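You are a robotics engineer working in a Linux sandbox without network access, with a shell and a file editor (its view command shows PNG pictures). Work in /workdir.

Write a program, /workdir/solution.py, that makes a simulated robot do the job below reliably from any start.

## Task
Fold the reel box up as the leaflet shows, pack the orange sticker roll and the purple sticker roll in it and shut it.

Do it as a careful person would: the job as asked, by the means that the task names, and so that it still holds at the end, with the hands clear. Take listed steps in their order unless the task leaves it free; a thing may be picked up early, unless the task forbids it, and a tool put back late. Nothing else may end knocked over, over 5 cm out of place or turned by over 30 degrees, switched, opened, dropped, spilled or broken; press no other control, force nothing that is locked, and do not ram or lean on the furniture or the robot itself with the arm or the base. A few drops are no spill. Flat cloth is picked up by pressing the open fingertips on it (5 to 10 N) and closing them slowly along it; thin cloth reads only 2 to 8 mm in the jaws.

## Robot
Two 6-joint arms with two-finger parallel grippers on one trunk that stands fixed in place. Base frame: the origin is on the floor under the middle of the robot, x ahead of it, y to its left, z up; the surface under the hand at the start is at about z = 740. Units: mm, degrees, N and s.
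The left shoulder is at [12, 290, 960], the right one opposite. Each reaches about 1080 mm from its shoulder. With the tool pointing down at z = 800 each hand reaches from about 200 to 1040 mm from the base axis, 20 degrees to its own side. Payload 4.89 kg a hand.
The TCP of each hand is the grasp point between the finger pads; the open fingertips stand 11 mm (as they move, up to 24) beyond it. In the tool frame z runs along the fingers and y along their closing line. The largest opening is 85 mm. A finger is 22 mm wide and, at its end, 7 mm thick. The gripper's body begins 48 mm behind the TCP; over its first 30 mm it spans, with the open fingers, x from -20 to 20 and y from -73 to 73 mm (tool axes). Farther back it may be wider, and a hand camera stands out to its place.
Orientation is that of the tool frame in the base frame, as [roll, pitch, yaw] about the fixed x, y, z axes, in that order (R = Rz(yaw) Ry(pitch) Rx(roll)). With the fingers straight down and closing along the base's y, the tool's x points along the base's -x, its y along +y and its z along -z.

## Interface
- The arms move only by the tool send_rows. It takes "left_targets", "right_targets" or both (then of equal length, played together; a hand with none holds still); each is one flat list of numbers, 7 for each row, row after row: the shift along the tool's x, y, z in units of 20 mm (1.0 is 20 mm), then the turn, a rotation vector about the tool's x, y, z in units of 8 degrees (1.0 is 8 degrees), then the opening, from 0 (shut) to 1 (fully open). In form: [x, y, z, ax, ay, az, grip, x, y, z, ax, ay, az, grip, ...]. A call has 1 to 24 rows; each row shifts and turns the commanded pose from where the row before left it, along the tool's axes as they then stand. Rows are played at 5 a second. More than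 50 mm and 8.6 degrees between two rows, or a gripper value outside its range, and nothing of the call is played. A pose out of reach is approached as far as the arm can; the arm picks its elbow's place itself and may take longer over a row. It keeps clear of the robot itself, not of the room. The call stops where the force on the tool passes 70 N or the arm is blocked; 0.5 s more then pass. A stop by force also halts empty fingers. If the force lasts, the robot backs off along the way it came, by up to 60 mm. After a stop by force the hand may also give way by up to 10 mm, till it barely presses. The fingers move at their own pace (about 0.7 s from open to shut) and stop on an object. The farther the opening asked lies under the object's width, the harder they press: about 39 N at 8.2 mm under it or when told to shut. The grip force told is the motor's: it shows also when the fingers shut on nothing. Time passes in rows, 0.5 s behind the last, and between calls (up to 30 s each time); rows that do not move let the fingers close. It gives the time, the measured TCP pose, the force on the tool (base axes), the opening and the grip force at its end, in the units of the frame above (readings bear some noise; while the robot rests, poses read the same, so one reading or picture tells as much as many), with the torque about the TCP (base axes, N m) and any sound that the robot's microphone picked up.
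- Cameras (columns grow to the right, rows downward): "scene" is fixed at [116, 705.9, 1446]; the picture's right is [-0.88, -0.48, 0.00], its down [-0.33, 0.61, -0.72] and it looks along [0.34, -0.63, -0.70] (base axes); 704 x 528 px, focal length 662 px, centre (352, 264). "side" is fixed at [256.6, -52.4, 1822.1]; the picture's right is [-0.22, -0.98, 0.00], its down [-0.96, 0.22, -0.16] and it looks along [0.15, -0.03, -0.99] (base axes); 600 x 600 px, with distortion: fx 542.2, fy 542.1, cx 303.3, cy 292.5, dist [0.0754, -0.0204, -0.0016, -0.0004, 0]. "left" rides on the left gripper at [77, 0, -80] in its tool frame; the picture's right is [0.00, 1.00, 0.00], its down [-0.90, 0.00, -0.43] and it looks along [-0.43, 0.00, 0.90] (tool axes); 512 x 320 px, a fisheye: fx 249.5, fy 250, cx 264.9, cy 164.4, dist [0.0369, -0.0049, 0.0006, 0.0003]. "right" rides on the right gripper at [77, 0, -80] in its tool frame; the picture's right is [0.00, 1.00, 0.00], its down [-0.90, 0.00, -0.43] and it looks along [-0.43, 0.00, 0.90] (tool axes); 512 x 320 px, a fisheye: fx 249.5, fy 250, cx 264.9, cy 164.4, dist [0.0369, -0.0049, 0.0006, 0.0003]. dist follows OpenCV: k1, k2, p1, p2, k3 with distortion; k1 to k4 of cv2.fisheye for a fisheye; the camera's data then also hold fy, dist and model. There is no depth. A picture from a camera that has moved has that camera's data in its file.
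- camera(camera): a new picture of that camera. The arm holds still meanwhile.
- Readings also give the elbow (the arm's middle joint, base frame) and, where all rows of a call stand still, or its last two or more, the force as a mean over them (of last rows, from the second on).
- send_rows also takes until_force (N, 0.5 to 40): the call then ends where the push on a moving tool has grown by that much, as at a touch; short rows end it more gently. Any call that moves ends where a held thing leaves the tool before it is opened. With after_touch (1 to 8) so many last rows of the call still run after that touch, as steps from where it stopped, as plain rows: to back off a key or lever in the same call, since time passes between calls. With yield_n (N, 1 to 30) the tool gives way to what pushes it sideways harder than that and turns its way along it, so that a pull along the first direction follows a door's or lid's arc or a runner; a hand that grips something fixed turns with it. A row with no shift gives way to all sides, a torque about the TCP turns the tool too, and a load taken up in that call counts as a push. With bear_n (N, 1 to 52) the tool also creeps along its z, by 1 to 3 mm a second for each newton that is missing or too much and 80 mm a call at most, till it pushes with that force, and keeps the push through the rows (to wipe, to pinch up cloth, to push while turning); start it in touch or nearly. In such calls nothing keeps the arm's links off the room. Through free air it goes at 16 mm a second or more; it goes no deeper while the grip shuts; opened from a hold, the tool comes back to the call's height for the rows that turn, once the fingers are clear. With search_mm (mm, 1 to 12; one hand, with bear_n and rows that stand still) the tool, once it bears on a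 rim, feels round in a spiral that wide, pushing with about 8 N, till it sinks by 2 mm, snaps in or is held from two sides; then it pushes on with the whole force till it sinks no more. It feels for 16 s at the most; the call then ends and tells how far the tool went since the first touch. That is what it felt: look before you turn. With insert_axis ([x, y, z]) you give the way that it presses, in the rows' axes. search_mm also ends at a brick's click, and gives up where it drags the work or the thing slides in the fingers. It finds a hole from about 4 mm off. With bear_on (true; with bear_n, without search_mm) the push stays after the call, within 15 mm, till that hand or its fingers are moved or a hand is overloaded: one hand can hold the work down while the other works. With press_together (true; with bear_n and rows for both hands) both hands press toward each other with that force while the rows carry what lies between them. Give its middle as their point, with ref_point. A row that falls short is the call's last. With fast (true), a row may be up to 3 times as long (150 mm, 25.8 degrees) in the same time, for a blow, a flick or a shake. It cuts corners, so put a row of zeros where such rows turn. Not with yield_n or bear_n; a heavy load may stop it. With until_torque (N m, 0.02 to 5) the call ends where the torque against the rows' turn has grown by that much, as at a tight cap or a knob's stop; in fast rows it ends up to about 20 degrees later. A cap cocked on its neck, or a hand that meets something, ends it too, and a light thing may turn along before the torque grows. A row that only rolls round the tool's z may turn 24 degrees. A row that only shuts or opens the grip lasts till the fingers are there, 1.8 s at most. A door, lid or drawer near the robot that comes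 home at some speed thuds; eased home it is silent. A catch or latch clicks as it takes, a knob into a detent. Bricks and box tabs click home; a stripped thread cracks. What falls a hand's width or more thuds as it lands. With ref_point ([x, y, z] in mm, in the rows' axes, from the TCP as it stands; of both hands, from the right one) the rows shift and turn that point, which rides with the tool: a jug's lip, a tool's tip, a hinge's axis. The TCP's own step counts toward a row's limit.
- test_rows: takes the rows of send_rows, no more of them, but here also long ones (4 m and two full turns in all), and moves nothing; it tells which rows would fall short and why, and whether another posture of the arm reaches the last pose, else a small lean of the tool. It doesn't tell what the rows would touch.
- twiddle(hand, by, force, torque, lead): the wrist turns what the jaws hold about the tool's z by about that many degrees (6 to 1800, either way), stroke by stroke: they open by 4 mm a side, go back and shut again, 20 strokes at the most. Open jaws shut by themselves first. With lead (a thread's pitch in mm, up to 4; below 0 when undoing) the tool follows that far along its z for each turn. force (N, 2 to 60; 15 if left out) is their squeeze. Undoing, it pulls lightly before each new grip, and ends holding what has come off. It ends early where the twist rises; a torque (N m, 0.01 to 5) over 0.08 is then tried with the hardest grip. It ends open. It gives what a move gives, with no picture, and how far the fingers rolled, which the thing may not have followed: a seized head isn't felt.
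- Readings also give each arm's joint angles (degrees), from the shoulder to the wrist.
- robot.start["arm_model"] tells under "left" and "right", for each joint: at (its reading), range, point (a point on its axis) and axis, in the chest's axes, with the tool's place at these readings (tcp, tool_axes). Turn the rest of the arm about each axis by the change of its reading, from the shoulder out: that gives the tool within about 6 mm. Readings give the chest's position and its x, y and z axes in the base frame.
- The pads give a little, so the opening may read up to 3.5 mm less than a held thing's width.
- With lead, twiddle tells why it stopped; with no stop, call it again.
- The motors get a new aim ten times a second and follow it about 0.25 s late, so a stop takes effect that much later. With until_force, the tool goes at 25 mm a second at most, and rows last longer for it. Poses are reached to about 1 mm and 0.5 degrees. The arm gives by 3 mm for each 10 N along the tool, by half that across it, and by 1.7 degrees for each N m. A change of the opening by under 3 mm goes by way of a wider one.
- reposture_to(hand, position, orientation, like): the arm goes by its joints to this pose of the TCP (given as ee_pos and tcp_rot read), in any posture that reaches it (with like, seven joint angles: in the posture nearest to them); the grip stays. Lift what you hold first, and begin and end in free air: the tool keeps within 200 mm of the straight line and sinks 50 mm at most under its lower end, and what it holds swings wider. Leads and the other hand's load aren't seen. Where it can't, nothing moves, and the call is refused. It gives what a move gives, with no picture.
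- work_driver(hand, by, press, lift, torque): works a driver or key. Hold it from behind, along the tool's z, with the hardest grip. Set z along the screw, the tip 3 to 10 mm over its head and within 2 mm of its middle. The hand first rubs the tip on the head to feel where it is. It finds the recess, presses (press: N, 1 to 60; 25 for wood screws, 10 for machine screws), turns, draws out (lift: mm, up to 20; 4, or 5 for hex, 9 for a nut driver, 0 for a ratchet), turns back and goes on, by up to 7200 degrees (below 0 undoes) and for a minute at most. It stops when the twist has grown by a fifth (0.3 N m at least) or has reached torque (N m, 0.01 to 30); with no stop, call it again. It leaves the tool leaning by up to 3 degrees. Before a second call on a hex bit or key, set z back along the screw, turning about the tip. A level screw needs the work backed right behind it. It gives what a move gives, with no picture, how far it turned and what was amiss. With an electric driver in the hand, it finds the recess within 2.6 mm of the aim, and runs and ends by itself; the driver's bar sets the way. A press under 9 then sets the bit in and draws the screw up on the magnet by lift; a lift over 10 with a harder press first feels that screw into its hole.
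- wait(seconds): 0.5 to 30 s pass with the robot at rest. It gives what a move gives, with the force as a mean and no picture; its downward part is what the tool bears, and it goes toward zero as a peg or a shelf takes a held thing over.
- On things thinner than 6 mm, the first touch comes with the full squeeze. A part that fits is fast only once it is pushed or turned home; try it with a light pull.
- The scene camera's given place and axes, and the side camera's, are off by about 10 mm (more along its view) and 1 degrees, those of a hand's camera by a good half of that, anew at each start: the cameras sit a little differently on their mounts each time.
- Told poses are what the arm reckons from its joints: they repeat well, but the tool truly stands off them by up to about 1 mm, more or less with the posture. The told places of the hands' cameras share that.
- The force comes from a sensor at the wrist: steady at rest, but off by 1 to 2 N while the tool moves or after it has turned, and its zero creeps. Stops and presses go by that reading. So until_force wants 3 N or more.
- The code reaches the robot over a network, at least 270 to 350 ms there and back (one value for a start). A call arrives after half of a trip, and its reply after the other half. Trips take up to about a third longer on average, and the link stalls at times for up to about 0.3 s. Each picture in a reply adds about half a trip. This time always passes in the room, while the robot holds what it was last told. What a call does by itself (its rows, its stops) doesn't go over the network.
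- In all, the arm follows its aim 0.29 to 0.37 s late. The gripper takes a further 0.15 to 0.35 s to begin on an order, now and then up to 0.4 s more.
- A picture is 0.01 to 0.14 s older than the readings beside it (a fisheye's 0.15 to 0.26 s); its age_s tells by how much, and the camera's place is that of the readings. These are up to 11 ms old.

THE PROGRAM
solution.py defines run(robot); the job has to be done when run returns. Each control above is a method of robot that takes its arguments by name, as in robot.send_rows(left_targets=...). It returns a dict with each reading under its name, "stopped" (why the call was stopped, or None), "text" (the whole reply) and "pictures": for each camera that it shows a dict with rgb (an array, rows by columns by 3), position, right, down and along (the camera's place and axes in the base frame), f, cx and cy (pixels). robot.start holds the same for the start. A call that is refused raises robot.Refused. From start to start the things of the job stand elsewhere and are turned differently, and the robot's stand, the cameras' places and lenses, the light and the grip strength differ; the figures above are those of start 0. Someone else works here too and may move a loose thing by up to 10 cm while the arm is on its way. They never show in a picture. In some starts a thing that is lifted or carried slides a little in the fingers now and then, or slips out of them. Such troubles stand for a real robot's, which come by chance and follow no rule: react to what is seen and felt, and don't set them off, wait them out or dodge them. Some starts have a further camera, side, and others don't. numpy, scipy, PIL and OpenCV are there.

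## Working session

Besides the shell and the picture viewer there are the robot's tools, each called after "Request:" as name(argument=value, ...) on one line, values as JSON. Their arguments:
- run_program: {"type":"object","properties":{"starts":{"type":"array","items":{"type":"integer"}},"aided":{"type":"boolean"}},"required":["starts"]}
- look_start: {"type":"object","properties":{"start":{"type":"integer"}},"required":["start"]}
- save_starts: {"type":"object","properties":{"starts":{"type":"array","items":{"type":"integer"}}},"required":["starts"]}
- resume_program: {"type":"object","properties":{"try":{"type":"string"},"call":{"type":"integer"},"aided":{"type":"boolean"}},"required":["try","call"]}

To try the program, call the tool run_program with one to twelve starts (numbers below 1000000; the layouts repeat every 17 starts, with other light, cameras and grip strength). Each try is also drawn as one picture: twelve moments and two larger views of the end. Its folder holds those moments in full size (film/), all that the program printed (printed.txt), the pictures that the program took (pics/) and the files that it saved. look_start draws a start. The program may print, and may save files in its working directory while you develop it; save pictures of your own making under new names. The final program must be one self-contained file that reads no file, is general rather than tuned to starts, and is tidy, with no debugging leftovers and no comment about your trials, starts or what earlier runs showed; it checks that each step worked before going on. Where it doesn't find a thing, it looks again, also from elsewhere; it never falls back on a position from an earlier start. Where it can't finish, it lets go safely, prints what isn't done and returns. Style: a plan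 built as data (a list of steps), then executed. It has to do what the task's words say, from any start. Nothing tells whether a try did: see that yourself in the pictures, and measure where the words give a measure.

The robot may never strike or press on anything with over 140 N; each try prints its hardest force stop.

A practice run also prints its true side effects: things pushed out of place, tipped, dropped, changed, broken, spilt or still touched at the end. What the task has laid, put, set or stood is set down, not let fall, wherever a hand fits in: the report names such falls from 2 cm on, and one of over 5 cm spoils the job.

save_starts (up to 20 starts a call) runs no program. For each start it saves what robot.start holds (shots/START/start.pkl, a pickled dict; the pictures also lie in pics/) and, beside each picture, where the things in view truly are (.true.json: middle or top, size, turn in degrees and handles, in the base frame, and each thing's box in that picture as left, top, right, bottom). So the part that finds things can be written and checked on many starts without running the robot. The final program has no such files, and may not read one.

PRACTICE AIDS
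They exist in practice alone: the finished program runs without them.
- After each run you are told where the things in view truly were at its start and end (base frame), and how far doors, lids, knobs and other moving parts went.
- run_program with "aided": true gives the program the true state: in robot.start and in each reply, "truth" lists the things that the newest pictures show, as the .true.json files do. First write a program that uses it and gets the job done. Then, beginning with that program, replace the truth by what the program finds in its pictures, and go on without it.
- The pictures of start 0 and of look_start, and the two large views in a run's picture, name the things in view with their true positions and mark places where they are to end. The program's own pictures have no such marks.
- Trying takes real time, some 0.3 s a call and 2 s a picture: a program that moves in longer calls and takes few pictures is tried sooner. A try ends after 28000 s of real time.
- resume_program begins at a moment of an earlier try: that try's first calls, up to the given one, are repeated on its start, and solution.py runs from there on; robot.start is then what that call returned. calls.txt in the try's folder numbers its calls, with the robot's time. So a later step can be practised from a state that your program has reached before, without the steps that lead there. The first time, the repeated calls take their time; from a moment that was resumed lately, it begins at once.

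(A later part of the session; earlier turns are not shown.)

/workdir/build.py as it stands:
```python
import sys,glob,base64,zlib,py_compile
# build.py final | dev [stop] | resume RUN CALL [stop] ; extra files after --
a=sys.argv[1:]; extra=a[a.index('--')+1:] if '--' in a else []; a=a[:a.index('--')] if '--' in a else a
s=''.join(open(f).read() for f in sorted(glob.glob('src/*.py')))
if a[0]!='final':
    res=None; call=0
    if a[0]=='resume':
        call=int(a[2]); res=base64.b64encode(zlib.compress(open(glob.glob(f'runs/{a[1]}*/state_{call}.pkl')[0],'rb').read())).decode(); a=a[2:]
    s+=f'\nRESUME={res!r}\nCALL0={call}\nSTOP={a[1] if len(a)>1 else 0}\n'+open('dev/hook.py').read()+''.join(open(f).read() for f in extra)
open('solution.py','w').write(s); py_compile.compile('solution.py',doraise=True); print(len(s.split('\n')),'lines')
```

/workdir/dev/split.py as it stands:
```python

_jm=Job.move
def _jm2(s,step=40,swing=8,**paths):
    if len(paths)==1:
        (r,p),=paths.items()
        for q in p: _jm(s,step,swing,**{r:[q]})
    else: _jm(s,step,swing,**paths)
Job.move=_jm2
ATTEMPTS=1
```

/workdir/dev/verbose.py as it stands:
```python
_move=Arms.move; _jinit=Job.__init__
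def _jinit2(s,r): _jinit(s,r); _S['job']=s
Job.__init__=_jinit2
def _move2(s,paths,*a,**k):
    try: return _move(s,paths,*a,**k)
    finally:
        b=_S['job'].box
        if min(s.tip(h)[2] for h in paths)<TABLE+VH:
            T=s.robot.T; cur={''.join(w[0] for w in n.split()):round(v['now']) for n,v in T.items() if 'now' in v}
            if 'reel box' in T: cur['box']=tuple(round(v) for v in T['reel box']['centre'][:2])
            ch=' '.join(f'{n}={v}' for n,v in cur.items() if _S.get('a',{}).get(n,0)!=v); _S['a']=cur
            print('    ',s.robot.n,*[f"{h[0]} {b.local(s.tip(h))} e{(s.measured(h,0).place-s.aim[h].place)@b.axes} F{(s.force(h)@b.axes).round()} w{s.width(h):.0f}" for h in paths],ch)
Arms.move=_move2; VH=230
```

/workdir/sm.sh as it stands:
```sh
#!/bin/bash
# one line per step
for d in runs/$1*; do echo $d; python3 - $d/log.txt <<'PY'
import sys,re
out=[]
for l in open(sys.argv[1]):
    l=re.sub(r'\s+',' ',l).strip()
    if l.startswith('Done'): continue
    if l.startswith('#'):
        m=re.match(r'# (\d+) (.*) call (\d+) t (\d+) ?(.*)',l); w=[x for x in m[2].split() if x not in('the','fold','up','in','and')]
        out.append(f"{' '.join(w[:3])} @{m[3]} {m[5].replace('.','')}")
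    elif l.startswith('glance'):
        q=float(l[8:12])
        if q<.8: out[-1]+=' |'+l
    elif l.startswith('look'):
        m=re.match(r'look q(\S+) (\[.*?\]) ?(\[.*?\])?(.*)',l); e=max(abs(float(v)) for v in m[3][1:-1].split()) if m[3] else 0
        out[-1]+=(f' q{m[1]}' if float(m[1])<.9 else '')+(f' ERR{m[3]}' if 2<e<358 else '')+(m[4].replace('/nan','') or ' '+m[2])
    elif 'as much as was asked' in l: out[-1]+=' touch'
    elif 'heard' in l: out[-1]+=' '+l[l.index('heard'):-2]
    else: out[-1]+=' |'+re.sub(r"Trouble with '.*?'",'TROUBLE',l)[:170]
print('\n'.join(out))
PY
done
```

Request:
run_program(starts=[85,88,92,96], aided=true)

```text
start 85: the program ran to its end; ended at 998 s after 501 calls; force stops 0; side effects: none; picture: runs/072_start85/film.png
truly, at the start (base frame, mm): reel box middle [329.0, 63.0, 741.0], turned -17.0 degrees; sticker roll middle [436.0, -152.0, 750.0], turned -94.0 degrees; reel box inside top [329.0, 65.0, 743.0], turned -17.0 degrees; sticker roll middle [472.0, -287.0, 750.0], turned -150.0 degrees; leaflet middle [707.0, 197.0, 873.0], turned -108.0 degrees; reel box right back ear middle [452.0, 134.0, 741.0], turned to 0.0 degrees (shut 90.0, open 0.0); reel box right lid wing middle [471.0, 234.0, 741.0], turned to 0.0 degrees (shut 90.0, open 0.0); reel box lid middle [386.0, 256.0, 741.0], turned to 0.0 degrees (shut 90.0, open 0.0); reel box right side middle [423.0, 35.0, 741.0], turned to -0.0 degrees (shut 90.0, open 0.0); reel box back wall middle [358.0, 162.0, 741.0], turned to -0.0 degrees (shut 90.0, open 0.0); reel box lid flap middle [413.0, 346.0, 741.0], turned to 0.0 degrees (shut 90.0, open 0.0); reel box right front ear middle [393.0, -65.0, 741.0], turned to -0.0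 degrees (shut 90.0, open 0.0); reel box left lid wing middle [303.0, 284.0, 741.0], turned to 0.0 degrees (shut 90.0, open 0.0); reel box left back ear middle [264.0, 190.0, 741.0], turned to 0.0 degrees (shut 90.0, open 0.0)
truly, at the end (base frame, mm): reel box middle [411.0, 110.0, 741.0], turned 9.0 degrees; sticker roll middle [445.0, 147.0, 753.0], turned -85.0 degrees; reel box inside top [410.0, 112.0, 743.0], turned 9.0 degrees; sticker roll middle [472.0, -287.0, 750.0], turned -150.0 degrees; reel box right lid wing middle [450.0, 285.0, 833.0], turned to 96.5 degrees (shut 90.0, open 0.0); reel box lid flap middle [373.0, 340.0, 882.0], turned to 53.3 degrees (shut 90.0, open 0.0); reel box lid middle [382.0, 283.0, 817.0], turned to -0.2 degrees (shut 90.0, open 0.0); reel box left lid wing middle [317.0, 263.0, 833.0], turned to 96.8 degrees (shut 90.0, open 0.0); reel box wall top middle [423.0, 35.0, 790.0], turned to 90.4 degrees (shut 90.0, open 0.0); reel box right side middle [483.0, 122.0, 766.0], turned to 91.6 degrees (shut 90.0, open 0.0); reel box right back ear middle [444.0, 193.0, 765.0], turned to 87.8 degrees (shut 90.0, open 0.0); reel box left back ear middle [353.0, 177.0, 765.0], turned to 90.9 degrees (shut 90.0, open 0.0); reel box back wall middle [395.0, 207.0, 757.0], turned to 38.4 degrees (shut 90.0, open 0.0); reel box right front ear middle [466.0, 42.0, 765.0], turned to 89.6 degrees (shut 90.0, open 0.0); reel box inner wall middle [422.0, 39.0, 766.0], turned to 88.7 degrees (shut 90.0, open 0.0); reel box front wall middle [423.0, 32.0, 766.0], turned to 89.4 degrees (shut 90.0, open 0.0)
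truly, parts that move: reel box right back ear turns from 90 (shut) to 0 (open) degrees: 0 at the start, -75.2 to 156.3 on the way, 87.8 at the end; reel box right lid wing turns from 90 (shut) to 0 (open) degrees: 0 at the start, -2.4 to 162.1 on the way, 96.5 at the end; reel box lid turns from 90 (shut) to 0 (open) degrees: 0 at the start, -5.4 to 5.2 on the way, -0.2 at the end; reel box right side turns from 90 (shut) to 0 (open) degrees: -0 at the start, -0 to 159.8 on the way, 91.6 at the end; reel box back wall turns from 90 (shut) to 0 (open) degrees: -0 at the start, -0.1 to 88.1 on the way, 38.4 at the end; reel box lid flap turns from 90 (shut) to 0 (open) degrees: 0 at the start, 0 to 94.2 on the way, 53.3 at the end; reel box right front ear turns from 90 (shut) to 0 (open) degrees: -0 at the start, -75.2 to 157.6 on the way, 89.6 at the end; reel box left lid wing turns from 90 (shut) to 0 (open) degrees: 0 at the start, 0 to 162.6 on the way, 96.8 at the end
Trouble with 'fold in the near back ear': a hand cannot reach its place
Trouble with 'set the far side upright': the box has moved
Trouble with 'set the near side upright': the box has moved
Trouble with 'fold up the front wall': the box has moved
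Trouble with 'roll the inner wall over and click its tabs in': the box has moved
Trouble with 'stand the back wall up': the box has moved
Trouble with 'fold in the flap': a hand cannot reach its place
Trouble with 'pack the orange roll': the orange roll does not lie well in the box
Trouble with 'pack the orange roll': something lies under a finger
Trouble with 'pack the orange roll': something lies under a finger
Trouble with 'pack the orange roll': something lies under a finger
Trouble with 'pack the orange roll': something lies under a finger
Not done: pack the orange roll; pack the purple roll; see that both rolls lie well in the box; shut the lid

start 88: the program ran to its end; ended at 826 s after 454 calls; force stops 0; side effects: none; picture: runs/072_start88/film.png
truly, at the start (base frame, mm): reel box middle [506.0, 256.0, 741.0], turned 5.0 degrees; sticker roll middle [448.0, 1.0, 750.0], turned 171.0 degrees; reel box inside top [506.0, 257.0, 743.0], turned 5.0 degrees; sticker roll middle [474.0, -110.0, 750.0], turned 41.0 degrees; reel box right back ear middle [595.0, 366.0, 741.0], turned to 0.0 degrees (shut 90.0, open 0.0); reel box right lid wing middle [577.0, 466.0, 741.0], turned to 0.0 degrees (shut 90.0, open 0.0); reel box right side middle [604.0, 263.0, 741.0], turned to -0.0 degrees (shut 90.0, open 0.0); reel box back wall middle [498.0, 358.0, 741.0], turned to -0.0 degrees (shut 90.0, open 0.0); reel box lid middle [490.0, 456.0, 741.0], turned to 0.0 degrees (shut 90.0, open 0.0); leaflet middle [846.0, 184.0, 873.0], turned -90.0 degrees; reel box right front ear middle [612.0, 159.0, 741.0], turned to -0.0 degrees (shut 90.0, open 0.0); reel box lid flap middle [482.0, 549.0, 741.0], turned to 0.0 degrees (shut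 90.0, open 0.0); reel box inner wall middle [519.0, 98.0, 741.0], turned to 0.0 degrees (shut 90.0, open 0.0); reel box left back ear middle [400.0, 350.0, 741.0], turned to 0.0 degrees (shut 90.0, open 0.0); reel box left lid wing middle [402.0, 452.0, 741.0], turned to 0.0 degrees (shut 90.0, open 0.0); reel box front wall middle [514.0, 153.0, 741.0], turned to -0.0 degrees (shut 90.0, open 0.0)
truly, at the end (base frame, mm): reel box middle [513.0, 259.0, 741.0], turned -6.0 degrees; sticker roll middle [448.0, 1.0, 750.0], turned 171.0 degrees; reel box inside top [513.0, 261.0, 743.0], turned -6.0 degrees; sticker roll middle [474.0, -110.0, 750.0], turned 41.0 degrees; reel box lid flap middle [544.0, 538.0, 817.0], turned to 0.2 degrees (shut 90.0, open 0.0); reel box inner wall middle [504.0, 176.0, 791.0], turned to 62.4 degrees (shut 90.0, open 0.0); reel box lid middle [534.0, 451.0, 785.0], turned to -2.0 degrees (shut 90.0, open 0.0); reel box wall top middle [501.0, 152.0, 783.0], turned to 54.0 degrees (shut 90.0, open 0.0); reel box right lid wing middle [622.0, 444.0, 786.0], turned to 0.1 degrees (shut 90.0, open 0.0); reel box left lid wing middle [447.0, 463.0, 786.0], turned to -1.5 degrees (shut 90.0, open 0.0); reel box front wall middle [503.0, 165.0, 760.0], turned to 51.7 degrees (shut 90.0, open 0.0); reel box left front ear middle [461.0, 188.0, 765.0], turned to 89.3 degrees (shut 90.0, open 0.0); reel box right front ear middle [549.0, 179.0, 765.0], turned to 89.4 degrees (shut 90.0, open 0.0); reel box right back ear middle [567.0, 329.0, 765.0], turned to 90.5 degrees (shut 90.0, open 0.0); reel box back wall middle [524.0, 360.0, 751.0], turned to 22.1 degrees (shut 90.0, open 0.0); reel box left back ear middle [475.0, 338.0, 765.0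], turned to 91.9 degrees (shut 90.0, open 0.0)
truly, parts that move: reel box right back ear turns from 90 (shut) to 0 (open) degrees: 0 at the start, -74.4 to 157.2 on the way, 90.5 at the end; reel box right lid wing turns from 90 (shut) to 0 (open) degrees: 0 at the start, 0 to 0.2 on the way, 0.1 at the end; reel box right side turns from 90 (shut) to 0 (open) degrees: -0 at the start, -0 to 159.5 on the way, 91.5 at the end; reel box back wall turns from 90 (shut) to 0 (open) degrees: -0 at the start, -0.1 to 72 on the way, 22.1 at the end; reel box lid turns from 90 (shut) to 0 (open) degrees: 0 at the start, -6.8 to 0 on the way, -2 at the end; reel box right front ear turns from 90 (shut) to 0 (open) degrees: -0 at the start, -74.5 to 157.9 on the way, 89.4 at the end; reel box lid flap turns from 90 (shut) to 0 (open) degrees: 0 at the start, 0 to 0.2 on the way, 0.2 at the end; reel box inner wall turns from 90 (shut) to 0 (open) degrees: 0 at the start, 0 to 106 on the way, 62.4 at the end
Trouble with 'fold up the far side': the box has moved
Trouble with 'fold up the near side': the box has moved
Trouble with 'set the near side upright': the box has moved
Trouble with 'lift the front wall off the table': the box has moved
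Trouble with 'lift the back wall off the table': the box does not look as it should
Trouble with 'lift the back wall off the table': the box does not look as it should
Trouble with 'lift the back wall off the table': the box does not look as it should
Trouble with 'lift the back wall off the table': the box does not look as it should
Trouble with 'lift the back wall off the table': the box does not look as it should
Not done: lift the back wall off the table; stand the back wall up; fold in the far wing; fold in the near wing; fold in the flap; pack the orange roll; pack the purple roll; see that both rolls lie well in the box; shut the lid

start 92: the program ran to its end; ended at 1107 s after 534 calls; force stops 0; side effects: none; picture: runs/072_start92/film.png
truly, at the start (base frame, mm): reel box middle [437.0, 64.0, 741.0], turned 9.0 degrees; sticker roll middle [389.0, -202.0, 750.0], turned 72.0 degrees; reel box inside top [437.0, 65.0, 743.0], turned 9.0 degrees; sticker roll middle [595.0, -358.0, 750.0], turned 42.0 degrees; reel box right side middle [534.0, 79.0, 741.0], turned to -0.0 degrees (shut 90.0, open 0.0); reel box right back ear middle [519.0, 180.0, 741.0], turned to 0.0 degrees (shut 90.0, open 0.0); reel box right front ear middle [550.0, -25.0, 741.0], turned to -0.0 degrees (shut 90.0, open 0.0); leaflet middle [830.0, -30.0, 873.0], turned -86.0 degrees; reel box back wall middle [422.0, 166.0, 741.0], turned to -0.0 degrees (shut 90.0, open 0.0); reel box right lid wing middle [493.0, 279.0, 741.0], turned to 0.0 degrees (shut 90.0, open 0.0); reel box front wall middle [453.0, -38.0, 741.0], turned to -0.0 degrees (shut 90.0, open 0.0); reel box wall top middle [457.0, -65.0, 741.0], turned to -0.0 degrees (shut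 90.0, open 0.0); reel box lid middle [407.0, 263.0, 741.0], turned to 0.0 degrees (shut 90.0, open 0.0); reel box inner wall middle [462.0, -92.0, 741.0], turned to 0.0 degrees (shut 90.0, open 0.0); reel box left side middle [340.0, 49.0, 741.0], turned to -0.0 degrees (shut 90.0, open 0.0); reel box left back ear middle [325.0, 150.0, 741.0], turned to 0.0 degrees (shut 90.0, open 0.0)
truly, at the end (base frame, mm): reel box middle [450.0, 62.0, 741.0], turned 9.0 degrees; sticker roll middle [474.0, 80.0, 753.0], turned 80.0 degrees; reel box inside top [449.0, 64.0, 743.0], turned 9.0 degrees; sticker roll middle [426.0, 48.0, 753.0], turned 44.0 degrees; reel box wall top middle [461.0, -13.0, 789.0], turned to 90.6 degrees (shut 90.0, open 0.0); reel box lid middle [449.0, 69.0, 788.0], turned to 93.6 degrees (shut 90.0, open 0.0); reel box lid flap middle [460.0, -5.0, 767.0], turned to 86.0 degrees (shut 90.0, open 0.0); reel box front wall middle [461.0, -16.0, 766.0], turned to 89.4 degrees (shut 90.0, open 0.0); reel box inner wall middle [460.0, -9.0, 766.0], turned to 88.6 degrees (shut 90.0, open 0.0); reel box left front ear middle [417.0, -19.0, 765.0], turned to 89.6 degrees (shut 90.0, open 0.0); reel box right front ear middle [505.0, -6.0, 765.0], turned to 89.6 degrees (shut 90.0, open 0.0); reel box left lid wing middle [382.0, 57.0, 770.0], turned to 96.2 degrees (shut 90.0, open 0.0); reel box right lid wing middle [516.0, 77.0, 770.0], turned to 95.3 degrees (shut 90.0, open 0.0); reel box back wall middle [438.0, 142.0, 766.0], turned to 87.5 degrees (shut 90.0, open 0.0); reel box left side middle [377.0, 51.0, 766.0], turned to 91.5 degrees (shut 90.0, open 0.0); reel box right side middle [522.0, 73.0, 766.0], turned to 91.6 degrees (shut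 90.0, open 0.0)
truly, parts that move: reel box right side turns from 90 (shut) to 0 (open) degrees: -0 at the start, -0 to 159.7 on the way, 91.6 at the end; reel box right back ear turns from 90 (shut) to 0 (open) degrees: 0 at the start, -75 to 158.2 on the way, 89.5 at the end; reel box right front ear turns from 90 (shut) to 0 (open) degrees: -0 at the start, -75 to 158.2 on the way, 89.6 at the end; reel box back wall turns from 90 (shut) to 0 (open) degrees: -0 at the start, -0.1 to 90.6 on the way, 87.5 at the end; reel box right lid wing turns from 90 (shut) to 0 (open) degrees: 0 at the start, -0.6 to 160.7 on the way, 95.3 at the end; reel box front wall turns from 90 (shut) to 0 (open) degrees: -0 at the start, -0.8 to 90.9 on the way, 89.4 at the end; reel box wall top turns from 90 (shut) to 0 (open) degrees: -0 at the start, -0.4 to 98.4 on the way, 90.6 at the end; reel box lid turns from 90 (shut) to 0 (open) degrees: 0 at the start, -2.6 to 93.6 on the way, 93.6 at the end
Trouble with 'fold up the far side': the box has moved
Trouble with 'fold up the near side': the box has moved
Trouble with 'fold in the near front ear': the box has moved
Trouble with 'set the near side upright': the box has moved
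Trouble with 'lift the front wall off the table': the box has moved
Trouble with 'fold up the front wall': the box has moved
Trouble with 'lift the back wall off the table': the box has moved
Trouble with 'pack the orange roll': the orange roll meets something in the box
Trouble with 'pack the purple roll': the purple roll meets something in the box
Trouble with 'pack the purple roll': stopped in row 14 (right hand): the held thing left the tool; the commanded pose is now the measured one
Trouble with 'shut the lid': the box has moved
The box is folded, packed and shut.

start 96: the program ran to its end; ended at 795 s after 408 calls; force stops 0; side effects: none; picture: runs/072_start96/film.png
truly, at the start (base frame, mm): reel box middle [397.0, 118.0, 741.0], turned -9.0 degrees; sticker roll middle [419.0, -134.0, 750.0], turned 21.0 degrees; reel box inside top [397.0, 119.0, 743.0], turned -9.0 degrees; sticker roll middle [613.0, -18.0, 750.0], turned 22.0 degrees; leaflet middle [705.0, 260.0, 873.0], turned -100.0 degrees; reel box right lid wing middle [517.0, 305.0, 741.0], turned to 0.0 degrees (shut 90.0, open 0.0); reel box lid flap middle [445.0, 408.0, 741.0], turned to 0.0 degrees (shut 90.0, open 0.0); reel box right back ear middle [510.0, 203.0, 741.0], turned to 0.0 degrees (shut 90.0, open 0.0); reel box lid middle [430.0, 316.0, 741.0], turned to 0.0 degrees (shut 90.0, open 0.0); reel box back wall middle [414.0, 220.0, 741.0], turned to -0.0 degrees (shut 90.0, open 0.0); reel box left lid wing middle [344.0, 334.0, 741.0], turned to 0.0 degrees (shut 90.0, open 0.0); reel box right side middle [494.0, 102.0, 741.0], turned to -0.0 degrees (shut 90.0, open 0.0)
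truly, at the end (base frame, mm): reel box middle [397.0, 90.0, 741.0], turned -36.0 degrees; sticker roll middle [419.0, -134.0, 750.0], turned 21.0 degrees; reel box inside top [398.0, 91.0, 743.0], turned -36.0 degrees; sticker roll middle [613.0, -18.0, 750.0], turned 22.0 degrees; reel box wall top middle [353.0, 28.0, 790.0], turned to 89.9 degrees (shut 90.0, open 0.0); reel box front wall middle [351.0, 26.0, 766.0], turned to 89.4 degrees (shut 90.0, open 0.0); reel box inner wall middle [355.0, 31.0, 766.0], turned to 89.2 degrees (shut 90.0, open 0.0); reel box left front ear middle [316.0, 55.0, 766.0], turned to 89.6 degrees (shut 90.0, open 0.0); reel box right front ear middle [389.0, 3.0, 765.0], turned to 89.6 degrees (shut 90.0, open 0.0); reel box lid middle [515.0, 253.0, 742.0], turned to -1.1 degrees (shut 90.0, open 0.0); reel box right side middle [457.0, 47.0, 766.0], turned to 91.5 degrees (shut 90.0, open 0.0); reel box left side middle [337.0, 133.0, 766.0], turned to 89.2 degrees (shut 90.0, open 0.0); reel box left back ear middle [403.0, 179.0, 766.0], turned to 90.2 degrees (shut 90.0, open 0.0); reel box right back ear middle [479.0, 124.0, 765.0], turned to 90.4 degrees (shut 90.0, open 0.0); reel box left lid wing middle [445.0, 307.0, 742.0], turned to 0.2 degrees (shut 90.0, open 0.0); leaflet middle [731.0, 247.0, 873.0], turned -95.0 degrees
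truly, parts that move: reel box right lid wing turns from 90 (shut) to 0 (open) degrees: 0 at the start, 0 to 0.2 on the way, 0.2 at the end; reel box lid flap turns from 90 (shut) to 0 (open) degrees: 0 at the start, 0 to 0.3 on the way, 0.2 at the end; reel box right back ear turns from 90 (shut) to 0 (open) degrees: 0 at the start, -74.8 to 157.5 on the way, 90.4 at the end; reel box lid turns from 90 (shut) to 0 (open) degrees: 0 at the start, -1.6 to 0.2 on the way, -1.1 at the end; reel box back wall turns from 90 (shut) to 0 (open) degrees: -0 at the start, -0.2 to 1.5 on the way, 1 at the end; reel box left lid wing turns from 90 (shut) to 0 (open) degrees: 0 at the start, 0 to 0.2 on the way, 0.2 at the end; reel box right side turns from 90 (shut) to 0 (open) degrees: -0 at the start, -0 to 159.6 on the way, 91.5 at the end; reel box left back ear turns from 90 (shut) to 0 (open) degrees: 0 at the start, -76 to 157.2 on the way, 90.2 at the end
Trouble with 'fold up the far side': the box has moved
Trouble with 'fold in the far front ear': the box has moved
Trouble with 'fold in the near back ear': the box has moved
Trouble with 'set the far side upright': the box has moved
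Trouble with 'lift the front wall off the table': the box has moved
Trouble with 'fold up the front wall': the box has moved
Trouble with 'lift the back wall off the table': the back wall stands at 1 degrees
Trouble with 'lift the back wall off the table': the back wall stands at 1 degrees
Trouble with 'lift the back wall off the table': the back wall stands at 1 degrees
Trouble with 'lift the back wall off the table': the back wall stands at 0 degrees
Trouble with 'lift the back wall off the table': the back wall stands at 1 degrees
Not done: lift the back wall off the table; stand the back wall up; fold in the far wing; fold in the near wing; fold in the flap; pack the orange roll; pack the purple roll; see that both rolls lie well in the box; shut the lid
```

```bash
cd /workdir; ./sm.sh 072 | grep -E "^runs|\||ERR| q0|lift back|lift front|shut"
```

```text
runs/072_start85
near side @46 [-15] |slide lid 71 [328.8 63.8 -16.6] -> [388.8 83.8 -6.6] [388.9 83.9 -6.9] ns=95/95 nfe=-43/-42 nbe=-43/-42
near back ear @126 [16] |INJECT box [-85.4 37.2 -5.8] |TEXT 127 270.6 ['right hand out of reach, approached as far as the arm can: row 10 (row 10: the arm would meet the other arm; short by 6.0 mm and 2.0 degrees)'] |TEXT 129 273.1 ['right hand out of reach, approached as far as the arm can: row 1 (row 1: the arm would meet the other arm; short by 23.0 mm and 6.0 degrees)'] |TEXT 131 275.6 ['left hand out of reach, approached as far as the arm can: row 1 (row 1: the arm would meet the other arm; short by 7.0 mm and 1.0 degrees)', 'right hand  |TROUBLE: a hand cannot reach its place |low agreement 0.06 [316.8 96.4 -11.8] {'near back ear': 29, 'near side': 93} |low agreement 0.06 [316.8 96.4 -11.8] {'near back ear': 29, 'near side': 93} nbe=-43/-42 ns=87/86
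set far side @154 [7] |INJECT box [-48.2 51. -5.6] |glance q0.02 [0.2 0.7 0.2] |TROUBLE: the box has moved |low agreement 0.57 [387.8 85.1 -8.1] {'far side': 81} |low agreement 0.57 [387.8 85.1 -8.1] {'far side': 81} fs=88/87
set far side @166 [7] |slide lid 75 [392.5 84.4 -7. ] -> [392.5 104.4 8. ] [392. 104.9 8. ] fs=92/92
set near side @192 [57] |INJECT box [-39.3 52.2 -4.1] |glance q0.03 [-0.4 -4.2 0.8] |TROUBLE: the box has moved ns=88/87
lift front wall @211 [33] fw=25/24
front wall @234 [15] |INJECT box [-42.2 -75.6 14.1] |glance q0.00 [0. 0. 0.] |TROUBLE: the box has moved |low agreement 0.09 [348.5 39.8 13.5] {'front wall': 41, 'wall top': 81, 'inner wall': 9} |low agreement 0.09 [348.5 39.8 13.5] {'front wall': 41, 'wall top': 81, 'inner wall': 9} fw=30/24 wt=-13/-0 iw=1/0
roll inner wall @259 [70] |INJECT box [-6.1 78.9 -7.2] |glance q0.19 [-7.6 0.3 6.1] |TROUBLE: the box has moved |low agreement 0.23 [387. 169.6 4.5] {'front wall': 6, 'wall top': 5, 'inner wall': 12} |low agreement 0.23 [387. 169.6 4.5] {'front wall': 6, 'wall top': 5, 'inner wall': 12} fw=52/51 wt=26/42 iw=19/2
lift back wall @289 [26] bw=18/17 l=-3/-2
stand back wall @309 [10] |INJECT box [70.2 -6.2 6.6] |glance q0.17 [-5.2 16.5 -2.6] |TROUBLE: the box has moved bw=19/17 l=-4/-2 f=0/0
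stand back wall @317 [9] |slide lid 73 [396.3 106.9 13.2] -> [406.3 106.9 8.2] [406.1 106.7 8.1] bw=39/40 l=1/-0 f=10/10
flap @386 [43] |INJECT box [ 8.5 -78.9 13.8] |TEXT 387 799.3 ["left hand out of reach, approached as far as the arm can: row 12 (row 12: the arm would meet the robot's body; short by 3.0 mm and 3.0 degrees)"] |TEXT 389 801.8 ["left hand out of reach, approached as far as the arm can: row 1 (row 1: the arm would meet the robot's body; short by 6.0 mm and 7.0 degrees)"] |TEXT 391 804.3 ["left hand out of reach, approached as far as the arm can: row 1 (row 1: the arm would meet the robot's body; short by 6.0 mm and 7.0 degrees)"] |TROUBLE: a hand cannot reach its place |low agreement 0.38 [422.1 15. 9.1] {'flap': 1, 'back wall': 37, 'lid': -5} |low agreement 0.38 [422.1 15. 9.1] {'flap': 1, 'back wall': 37, 'lid': -5} f=6/6 bw=42/39 l=-3/-1
pack orange roll @418  |INJECT roll [-44. 2.7] (40, 30) |roll orange [ -11.5 -259.6] |roll orange [ -10.7 -259.9] |roll orange [ -10.9 -259.2] touch |roll orange [42.9 31.8] [409.6 111.1 9.1] |TROUBLE: the orange roll does not lie well in the box [409.7 111.3 9.1]
pack orange roll @449  |roll orange [41.8 27.9] |roll orange [44.4 28.5] touch |TROUBLE: something lies under a finger |roll orange [42.3 31.4] [409.9 111.3 9.1]
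pack orange roll @463  |roll orange [42.2 28.7] |roll orange [43.3 28.5] touch |TROUBLE: something lies under a finger |roll orange [41. 28.6] [410. 111.3 9.1]
pack orange roll @477  |roll orange [41.9 28.5] |roll orange [43.3 27.9] touch |TROUBLE: something lies under a finger |roll orange [41.2 28.5] [410. 111.2 9.1]
pack orange roll @491  |roll orange [42. 28.8] |roll orange [43.3 28.3] touch |TROUBLE: something lies under a finger |Not done: pack the orange roll; pack the purple roll; see that both rolls lie well in the box; shut the lid
runs/072_start88
far side @21 [23] |INJECT box [-16.7 64.6 -12.3] |glance q0.04 [0.4 0.7 1.3] |TROUBLE: the box has moved |low agreement 0.32 [502.7 293.5 3. ] {'far side': 23, 'far front ear': 24, 'far back ear': 37} |low agreement 0.32 [502.7 293.5 3. ] {'far side': 23, 'far front ear': 24, 'far back ear': 37} fs=0/-0 ffe=-1/-0 fbe=-1/0
far side @33 [23] |roll purple jumped [ 472.4 -110.5] [474.2 -80.4] fs=95/95 ffe=-42/-42 fbe=-42/-42
near side @57 [40] |INJECT box [-69.3 -8.3 2. ] |glance q0.10 [ 1.3 2.4 -1.4] |TROUBLE: the box has moved |low agreement 0.45 [459.4 252. 4.8] {'near side': 99, 'near front ear': 61, 'near back ear': 60} |low agreement 0.45 [459.4 252. 4.8] {'near side': 99, 'near front ear': 61, 'near back ear': 60} ns=0/0 nfe=-0/0 nbe=0/0
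set near side @157 [76] |INJECT box [ 60. -62.9 -6.6] |glance q0.01 [ 0.1 3.9 -0. ] |TROUBLE: the box has moved |low agreement 0.1 [538.1 211.9 0.4] {'near side': 13} |low agreement 0.1 [538.1 211.9 0.4] {'near side': 13} ns=88/87
lift front wall @180 [51] |INJECT box [-31.1 -49.3 -14.3] |glance q0.00 [-0. 0. 0.] |TROUBLE: the box has moved |low agreement 0.45 [511.4 215.2 3.5] {'front wall': 49} |low agreement 0.45 [511.4 215.2 3.5] {'front wall': 49} fw=0/-0
lift front wall @192 [51] fw=22/23
lift back wall @244 [41] |low agreement 0.74 [511.4 257.6 -2.2] {'back wall': 19, 'lid': -1} |low agreement 0.74 [511.4 257.6 -2.2] {'back wall': 19, 'lid': -1} |low agreement 0.74 [511.3 257.7 -2.2] {'back wall': 19, 'lid': -2} |low agreement 0.74 [511.4 257.7 -2.2] {'back wall': 19, 'lid': -2} |low agreement 0.74 [511.4 257.7 -2.2] {'back wall': 18, 'lid': -1} |low agreement 0.74 [511.4 257.7 -2.2] {'back wall': 18, 'lid': -1} |low agreement 0.74 [511.5 257.5 -2.2] {'back wall': 19, 'lid': -2} |low agreement 0.74 [511.5 257.5 -2.2] {'back wall': 19, 'lid': -2} |TROUBLE: the box does not look as it should |low agreement 0.75 [511.3 257.7 -2.2] {'back wall': 19, 'lid': -2} |low agreement 0.75 [511.3 257.7 -2.2] {'back wall': 19, 'lid': -2} q0.75 bw=19/19 l=-2/-2
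lift back wall @300 [44] |glance q0.68 [0.4 0.9 0. ] |low agreement 0.75 [512.8 259.1 -6.3] {'back wall': 22, 'lid': -1} |low agreement 0.75 [512.7 259.1 -6.3] {'back wall': 21, 'lid': -1} |low agreement 0.75 [512.9 259.1 -6.3] {'back wall': 22, 'lid': -1} |low agreement 0.75 [512.9 259.1 -6.3] {'back wall': 21, 'lid': -1} |low agreement 0.74 [512.6 258.9 -6.3] {'back wall': 22, 'lid': -1} |low agreement 0.74 [512.6 258.9 -6.3] {'back wall': 22, 'lid': -1} |low agreement 0.75 [512.8 259.3 -6.3] {'back wall': 22, 'lid': -1} |low agreement 0.75 [512.8 259.3 -6.3] {'back wall': 22, 'lid': -1} |TROUBLE: the box does not look as it should |low agreement 0.74 [512.7 259.1 -6.3] {'back wall': 21, 'lid': -1} |low agreement 0.74 [512.7 259.1 -6.3] {'back wall': 21, 'lid': -1} |low agreement 0.74 [512.8 259.3 -6.3] {'back wall': 22, 'lid': -1} |low agreement 0.74 [512.8 259.3 -6.3] {'back wall': 22, 'lid': -1} |low agreement 0.75 [512.8 259.3 -6.3] {'back wall': 21, 'lid': -1} |low agreement 0.75 [512.8 259.3 -6.3] {'back wall': 21, 'lid': -1} |low agreement 0.75 [512.8 259.4 -6.4] {'back wall': 22, 'lid': -1} |low agreement 0.75 [512.8 259.4 -6.4] {'back wall': 22, 'lid': -1} |TROUBLE: the box does not look as it should |low agreement 0.74 [512.6 259.1 -6.3] {'back wall': 21, 'lid': -1} |low agreement 0.74 [512.6 259.1 -6.3] {'back wall': 21, 'lid': -1} |low agreement 0.73 [512.6 259. -6.3] {'back wall': 22, 'lid': -1} |low agreement 0.73 [512.6 259. -6.3] {'back wall': 22, 'lid': -1} |low agreement 0.75 [512.7 259.3 -6.3] {'back wall': 21, 'lid': -1} |low agreement 0.75 [512.7 259.3 -6.3] {'back wall': 21, 'lid': -1} |low agreement 0.75 [512.9 259.2 -6.3] {'back wall': 21, 'lid': -1} |low agreement 0.75 [512.9 259.2 -6.3] {'back wall': 21, 'lid': -1} |TROUBLE: the box does not look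 as it should |low agreement 0.75 [512.9 259.3 -6.3] {'back wall': 21, 'lid': -1} |low agreement 0.75 [512.9 259.3 -6.3] {'back wall': 21, 'lid': -1} |low agreement 0.74 [512.8 259.2 -6.3] {'back wall': 21, 'lid': -1} |low agreement 0.74 [512.8 259.2 -6.3] {'back wall': 21, 'lid': -1} |low agreement 0.74 [512.7 259. -6.3] {'back wall': 21, 'lid': -1} |low agreement 0.74 [512.7 259. -6.3] {'back wall': 21, 'lid': -1} |low agreement 0.74 [512.8 259.2 -6.3] {'back wall': 21, 'lid': -1} |low agreement 0.74 [512.8 259.2 -6.3] {'back wall': 21, 'lid': -1} |TROUBLE: the box does not look as it should |Not done: lift the back wall off the table; stand the back wall up; fold in the far wing; fold in the near wing; fold in the flap; pack the orange roll; pack the purple r
runs/072_start92
far side @21 [40] |INJECT box [ 13.1 -75.8 -5.4] |glance q0.29 [-2.5 1.9 3.4] |TROUBLE: the box has moved |low agreement 0.33 [447.6 3.8 8.7] {'far side': 38, 'far front ear': 120, 'far back ear': -10} |low agreement 0.33 [447.6 3.8 8.7] {'far side': 38, 'far front ear': 120, 'far back ear': -10} fs=0/-0 ffe=1/-0 fbe=2/0
near side @58 [24] |INJECT box [-23.8 -28.5 5.8] |glance q0.02 [ 0.1 1.3 -2. ] |TROUBLE: the box has moved ns=0/0 nfe=1/0 nbe=1/0
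near front ear @103 [56] |INJECT box [ 36.8 -43. -6.2] |glance q0.05 [ 3.1 -3.9 -0.9] |TROUBLE: the box has moved |low agreement 0.17 [452.6 34.9 3.5] {'near front ear': -183, 'near side': 85} |low agreement 0.17 [452.6 34.9 3.5] {'near front ear': -183, 'near side': 85} nfe=-43/-42 ns=95/95
set near side @165 [87] |INJECT box [-36.6 11.1 -3.6] |glance q0.29 [11.3 -8.3 -2.4] |TROUBLE: the box has moved ns=86/86
lift front wall @184 [38] |INJECT box [ 21.4 -84. -8.2] |glance q0.01 [-1.4 0.6 -0.3] |TROUBLE: the box has moved |low agreement 0.52 [445.4 41.2 8.4] {'front wall': 31} |low agreement 0.52 [445.4 41.2 8.4] {'front wall': 31} fw=0/0
lift front wall @196 [38] fw=24/23
front wall @218 [69] |INJECT box [-96.5 -20.5 1.9] |glance q0.02 [-0.2 1. 0.1] |TROUBLE: the box has moved |low agreement 0.05 [354.2 50.6 11.2] {'front wall': 138, 'wall top': 54, 'inner wall': 0} |low agreement 0.05 [354.2 50.6 11.2] {'front wall': 138, 'wall top': 54, 'inner wall': 0} fw=30/23 wt=-9/-0 iw=-4/0
lift back wall @261 [30] |INJECT box [-2.4 35.2 5.9] |glance q0.15 [-4. -1.3 -3.5] |TROUBLE: the box has moved bw=3/0 l=-4/-0
lift back wall @269 [30] bw=16/14 l=-6/-2
pack orange roll @363  |INJECT roll [-11.7 -41.9] (38, -36) |roll orange [-117.8 -248.7] |roll orange [-117.2 -248.8] |roll orange [-118. -248.6] touch |TROUBLE: the orange roll meets something in the box touch |roll orange [-115.8 -241.2] [448.4 67.2 13. ]
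pack orange roll @392  |roll orange [-116.8 -247.9] |roll orange [-116.4 -247.3] touch |roll orange [26.6 9.4] [448.6 67.2 13. ]
pack purple roll @413  |INJECT roll [-35.8 81.3] (np.int64(-38), np.int64(-40)) |roll purple [ 46.9 -444.7] |roll purple [ 48. -446.3] |roll purple [ 47.2 -445.6] touch |TROUBLE: the purple roll meets something in the box touch ERR[0.8 2.1 0.3] [448.8 66.1 13.3]
pack purple roll @442  |roll purple [ 47.9 -442.6] |roll purple [ 47.7 -443.8] |roll purple [ 47.1 -443.2] |TEXT 462 959.0 ['stopped in row 14 (right hand): the held thing left the tool; the commanded pose is now the measured one'] |TROUBLE: stopped in row 14 (right hand): the held thing left the tool; the commanded pose is now the measured one |roll purple [ 34.2 -306.2] ERR[0.6 2.2 0.3] [448.6 66.2 13.3]
pack purple roll @467  |roll purple [ 35.4 -312.9] |roll purple [ 34.6 -312.1] touch |roll purple [-25.7 -10.8] ERR[0.7 2.2 0.3] [448.7 66.2 13.3]
shut lid @488 [10] |INJECT box [55.7 53. 14.1] |glance q0.16 [-1.3 7.8 1.4] |TROUBLE: the box has moved bw=38/38 l=1/-0 f=56/54
shut lid @496 [9] |slide lid 73 [448.8 65.6 13.5] -> [448.8 65.6 8.5] [449. 64.9 8.6] bw=87/88 l=88/94 f=88/86 |The box is folded, packed and shut.
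runs/072_start96
near side @21 [33] ERR[ 0.5 2.2 -0.4] ns=96/95 nfe=-42/-43 nbe=-44/-43
far side @46 [-4] |slide lid -71 [399.5 119.2 -9.4] -> [379.5 99.2 -14.4] [378.4 99.3 -14.7] |INJECT box [-44.2 0.6 3.6] |glance q0.08 [1.6 8.4 1.9] |TROUBLE: the box has moved fs=1/0 ffe=-2/0 fbe=0/0
far front ear @94 [49] |INJECT box [ 7.9 63.7 -2.3] |glance q0.09 [ 2.3 -3.7 -1.8] |TROUBLE: the box has moved |low agreement 0.23 [391.1 151.7 -14.8] {'far front ear': -1, 'far side': 95} |low agreement 0.23 [391.1 151.7 -14.8] {'far front ear': -1, 'far side': 95} ffe=-42/-42 fs=96/95
near back ear @145 [3] |INJECT box [-64.7 -46. 9.1] |glance q0.03 [-0.8 5. -0.6] |TROUBLE: the box has moved |TEXT 149 310.9 ['right hand out of reach, approached as far as the arm can: row 1 (row 1: the arm would meet the other arm; short by 21.0 mm and 0.0 degrees)'] |low agreement 0.04 [323.6 57.1 3.8] {'near back ear': 16, 'near side': 92} |low agreement 0.04 [323.6 57.1 3.8] {'near back ear': 16, 'near side': 92} nbe=-44/-43 ns=86/86
near back ear @159 [3] |slide lid 75 [378.2 100.3 -14.6] -> [388.2 90.3 -24.6] [387.5 89.6 -24.4] nbe=88/90 ns=86/86
set far side @187 [48] |INJECT box [ 5.3 -45.9 5.7] |glance q0.11 [-4.9 1.7 -1.3] |TROUBLE: the box has moved fs=88/87
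lift front wall @217 [32] |INJECT box [64.4 15.7 2.9] |glance q0.00 [0. 0. 0.] |TROUBLE: the box has moved fw=-1/0
lift front wall @225 [24] fw=25/26
front wall @244 [85] |INJECT box [ -3.7 -45.7 13. ] |glance q0.02 [0.8 0. 0.6] |TROUBLE: the box has moved |low agreement 0.62 [373.8 63.2 -27.2] {'front wall': 67, 'wall top': 32, 'inner wall': -112} |low agreement 0.62 [373.8 63.2 -27.2] {'front wall': 67, 'wall top': 32, 'inner wall': -112} fw=30/26 wt=-7/-0 iw=-4/0
lift back wall @287 [45] bw=1/1 l=-0/-1 |TROUBLE: the back wall stands at 1 degrees bw=1/1 l=-0/-1
lift back wall @313 [45] bw=1/1 l=-1/-1 |TROUBLE: the back wall stands at 1 degrees bw=1/1 l=-0/-1
lift back wall @338 [45] bw=1/1 l=-0/-1 |TROUBLE: the back wall stands at 1 degrees bw=0/1 l=-0/-1
lift back wall @363 [45] bw=0/1 l=-0/-1 |TROUBLE: the back wall stands at 0 degrees ERR[ 0.5 2.1 -0. ] bw=0/1 l=-0/-1
lift back wall @387 [45] bw=1/1 l=-0/-1 |TROUBLE: the back wall stands at 1 degrees |Not done: lift the back wall off the table; stand the back wall up; fold in the far wing; fold in the near wing; fold in the flap; pack the orange roll; pack the purple r
```

```bash
cd /workdir && grep -n -A8 "^# 1[01] " runs/072_start88/log.txt | cut -c1-220 | head -40; ls runs/072_start88/pics | grep png | sed -n '/^2[0-6]/p' | tr '\n' ' '
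```

```text
68:# 10 fold up the front wall call 213 t 421 [42.]
69-  glance q0.90 [-0.4  0.4  0.1]
70-  look q0.99 [509.6 256.1   1.9] [-0.4  0.1 -0.1] fw=50/51 wt=32/39 iw=12/2
71-Done: fold up the front wall
72:# 11 roll the inner wall over and click its tabs in call 226 t 453 [159.]
73-  glance q0.98 [-0.6  0.8 -0.1]
74-  look q0.99 [510.7 256.    1.8] [-0.3  0.  -0.2] fw=89/90 wt=101/70 iw=88/106
75-Done: roll the inner wall over and click its tabs in
76-# 12 lift the back wall off the table call 244 t 502 [41.]
77-  glance q0.97 [ 0.   0.9 -0. ]
78-   low agreement 0.74 [511.4 257.6  -2.2] {'back wall': 19, 'lid': -1}
79-   low agreement 0.74 [511.4 257.6  -2.2] {'back wall': 19, 'lid': -1}
80-   low agreement 0.74 [511.3 257.7  -2.2] {'back wall': 19, 'lid': -2}
202_left.png 203_right.png 206_left.png 214_left.png 215_right.png 218_right.png 222_left.png 224_right.png 227_left.png 228_right.png 231_right.png 250_left.png 251_right.png 254_right.png 264_left.png 265_right.png 268_right.png 
```

```bash
cd /workdir && sed -n 226,246p runs/072_start88/calls.txt | cut -c1-100 | tr '\n' ';'; ls runs/072_start88/pics | grep png | tr '\n' ' ' | cut -c1-1500; for r in 058 060 067 072; do ./sm.sh $r >/dev/null; done; grep -h -A4 "roll the inner wall over and click its tabs in call" runs/0{58,60,67,72}*/log.txt | grep -E "look|TEXT" | sed -E 's/stopped in row ([0-9]+).*one/LEFT\1/' | cut -c1-140
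```

```text
226 453.3 s camera;227 458.2 s send_rows;228 459.5 s wait;229 459.9 s camera;230 464.3 s send_rows;231 467.1 s send_rows;232 471.5 s send_rows;233 474.9 s send_rows;234 479.4 s send_rows;235 482.2 s wait;236 484.6 s send_rows;237 488.6 s send_rows;238 491.0 s send_rows;239 494.8 s wait;240 497.4 s send_rows;241 500.9 s send_rows;242 502.2 s wait;243 502.6 s camera;244 503.1 s camera;245 507.1 s send_rows;246 508.4 s wait;000_left.png 000_right.png 000_scene.png 000_side.png 004_left.png 005_right.png 009_left.png 010_right.png 014_left.png 015_right.png 019_left.png 020_right.png 024_left.png 025_right.png 029_left.png 034_left.png 035_right.png 039_left.png 040_right.png 044_left.png 070_left.png 071_right.png 075_left.png 080_left.png 081_right.png 084_left.png 086_right.png 089_left.png 116_left.png 117_right.png 120_right.png 131_left.png 132_right.png 136_right.png 147_left.png 148_right.png 151_left.png 161_left.png 162_right.png 166_left.png 176_left.png 177_right.png 180_left.png 189_left.png 190_right.png 193_right.png 197_left.png 198_right.png 202_left.png 203_right.png 206_left.png 214_left.png 215_right.png 218_right.png 222_left.png 224_right.png 227_left.png 228_right.png 231_right.png 250_left.png 251_right.png 254_right.png 264_left.png 265_right.png 268_right.png 284_left.png 285_right.png 288_left.png 307_left.png 308_right.png 311_left.png 312_right.png 317_left.png 318_right.png 321_left.png 322_right.png 325_left.png 326_right.png 330_left.png 331_right.png 334_left.png 335_right.png 339_left.png 340_right.png 343_left.png 344_right.png 347_left.png 366_left.png 367_right.png 370_left.png 371_right.png 375_left.png 376_right.png 379_left.png 380_right.png 384_left.png 385_right.png 389_left.png 390_right.png 393_left.png 394_right.png 397_left.png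 398_right.png 401_left.png 402_right.png 406_left.png 407_right.png 411_left.png 412_right.png 415_left.png 416_right.png 419
   TEXT 201 438.2 ['LEFT6']
   TEXT 206 454.6 ['heard: click, click']
  look q0.99 [664.7 119.4 -27. ] [ 0.7  0.4 -0. ] fw=89/89 wt=90/86 iw=90/93
   TEXT 190 422.1 ['heard: click, click']
  look q0.99 [706.3 159.2 -42.7] [0.3 0.2 0.3] fw=90/89 wt=91/85 iw=90/94
   TEXT 205 436.8 ['heard: click, click']
  look q0.99 [ 713.8   75.  -168.2] [-0.2  0.  -0.2] fw=88/89 wt=91/86 iw=90/93
   TEXT 206 424.2 ['heard: click, click']
  look q0.99 [382.4  97.9 -10.2] [ 0.4  0.9 -0.2] fw=90/89 wt=91/91 iw=90/88
   TEXT 205 441.6 ['heard: click, click']
  look q0.99 [394.6  85.2 -12.9] [-0.4  1.2  0.1] fw=90/89 wt=91/88 iw=90/91
   TEXT 206 428.6 ['heard: click, click']
  look q0.99 [588.4  85.3  20.7] [-0.6 -0.7 -0.3] fw=92/89 wt=91/90 iw=90/89
   TEXT 204 427.0 ['heard: click, click']
  look q0.98 [578.1  94.8  21.2] [ 0.1 -1.2  0.2] fw=91/89 wt=91/87 iw=90/92
   TEXT 191 410.1 ['heard: click, click']
  look q0.99 [517.6 259.1   2.3] [-0.4  1.1  0.3] fw=90/89 wt=91/85 iw=90/94
   TEXT 204 452.6 ['heard: click, click']
  look q0.99 [ 715.6   73.8 -168. ] [ 0.6 -0.2  0. ] fw=87/89 wt=90/86 iw=90/93
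   TEXT 192 426.4 ['heard: click, click']
  look q0.99 [442.7  63.5   7.4] [ 0.7 -0.5  0.4] fw=89/89 wt=90/88 iw=90/92
   TEXT 206 437.1 ['heard: click, click']
  look q0.99 [479.4 205.4   1.6] [-0.6  0.4 -0.4] fw=90/89 wt=91/86 iw=90/93
   TEXT 207 442.3 ['heard: click, click']
  look q0.99 [442.3 139.7  10.2] [1.3 0.7 0.2] fw=89/89 wt=90/88 iw=90/92
   TEXT 228 488.0 ['heard: click, click']
  look q0.99 [434.4  88.8  -0.6] [ 0.4 -0.2 -0.6] fw=90/89 wt=91/88 iw=90/91
   TEXT 206 452.9 ['heard: click, click']
  look q0.99 [410.7  88.2 -14.5] [0.7 0.2 0.5] fw=88/89 wt=91/88 iw=90/92
   TEXT 190 401.4 ['LEFT7']
   TEXT 195 417.5 ['heard: click, click']
  look q0.99 [511.4 259.3   3.1] [-0.6  1.3  0.1] fw=91/89 wt=91/88 iw=90/91
   TEXT 206 440.7 ['heard: click, click']
  look q0.99 [437.  110.    6.5] [-0.   0.  -0.5] fw=89/89 wt=90/88 iw=90/92
   TEXT 203 450.2 ['LEFT7']
   TEXT 208 466.5 ['heard: click, click']
  look q0.99 [654.8 128.8 -26.9] [ 0.8 -0.2  0.1] fw=89/89 wt=89/86 iw=90/93
   TEXT 203 445.8 ['heard: click, click']
  look q0.99 [ 715.6   71.2 -168.1] [ 0.6 -1.8 -0.1] fw=90/89 wt=91/88 iw=90/91
   TEXT 206 451.4 ['heard: click, click']
  look q0.99 [460.7 165.6  17.2] [-0.3 -0.4  0.2] fw=89/89 wt=101/87 iw=89/92
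   TEXT 205 443.5 ['heard: click, click']
  look q0.99 [430.2 103.9  -2.2] [ 0.2  0.9 -0.2] fw=90/89 wt=91/90 iw=90/89
   TEXT 190 412.6 ['heard: click, click']
  look q0.99 [433.4 150.1  -9. ] [0.4 1.1 0. ] fw=91/89 wt=100/89 iw=88/90
   TEXT 206 442.1 ['heard: click, click']
  look q0.99 [398.6  91.4 -10.3] [ 0.6  0.4 -0.3] fw=89/89 wt=90/89 iw=90/90
   TEXT 283 567.7 ['heard: click, click']
  look q0.99 [396.2 104.9  10.8] [ 0.2  0.9 -0.2] fw=89/89 wt=91/90 iw=90/89
  look q0.99 [510.7 256.    1.8] [-0.3  0.  -0.2] fw=89/90 wt=101/70 iw=88/106
   TEXT 255 517.4 ['heard: click, click']
  look q0.99 [446.1  65.3  10.7] [ 1.1  0.3 -0.3] fw=88/89 wt=90/89 iw=90/90
   TEXT 281 577.4 ['heard: click, click']
  look q0.99 [389.3  89.4 -27.5] [0.3 1.4 0.5] fw=90/89 wt=91/90 iw=90/89
```

```bash
cd /workdir && python3 build.py resume 072_start88 226 12 -- dev/verbose.py dev/split.py
```

```text
1518 lines
```

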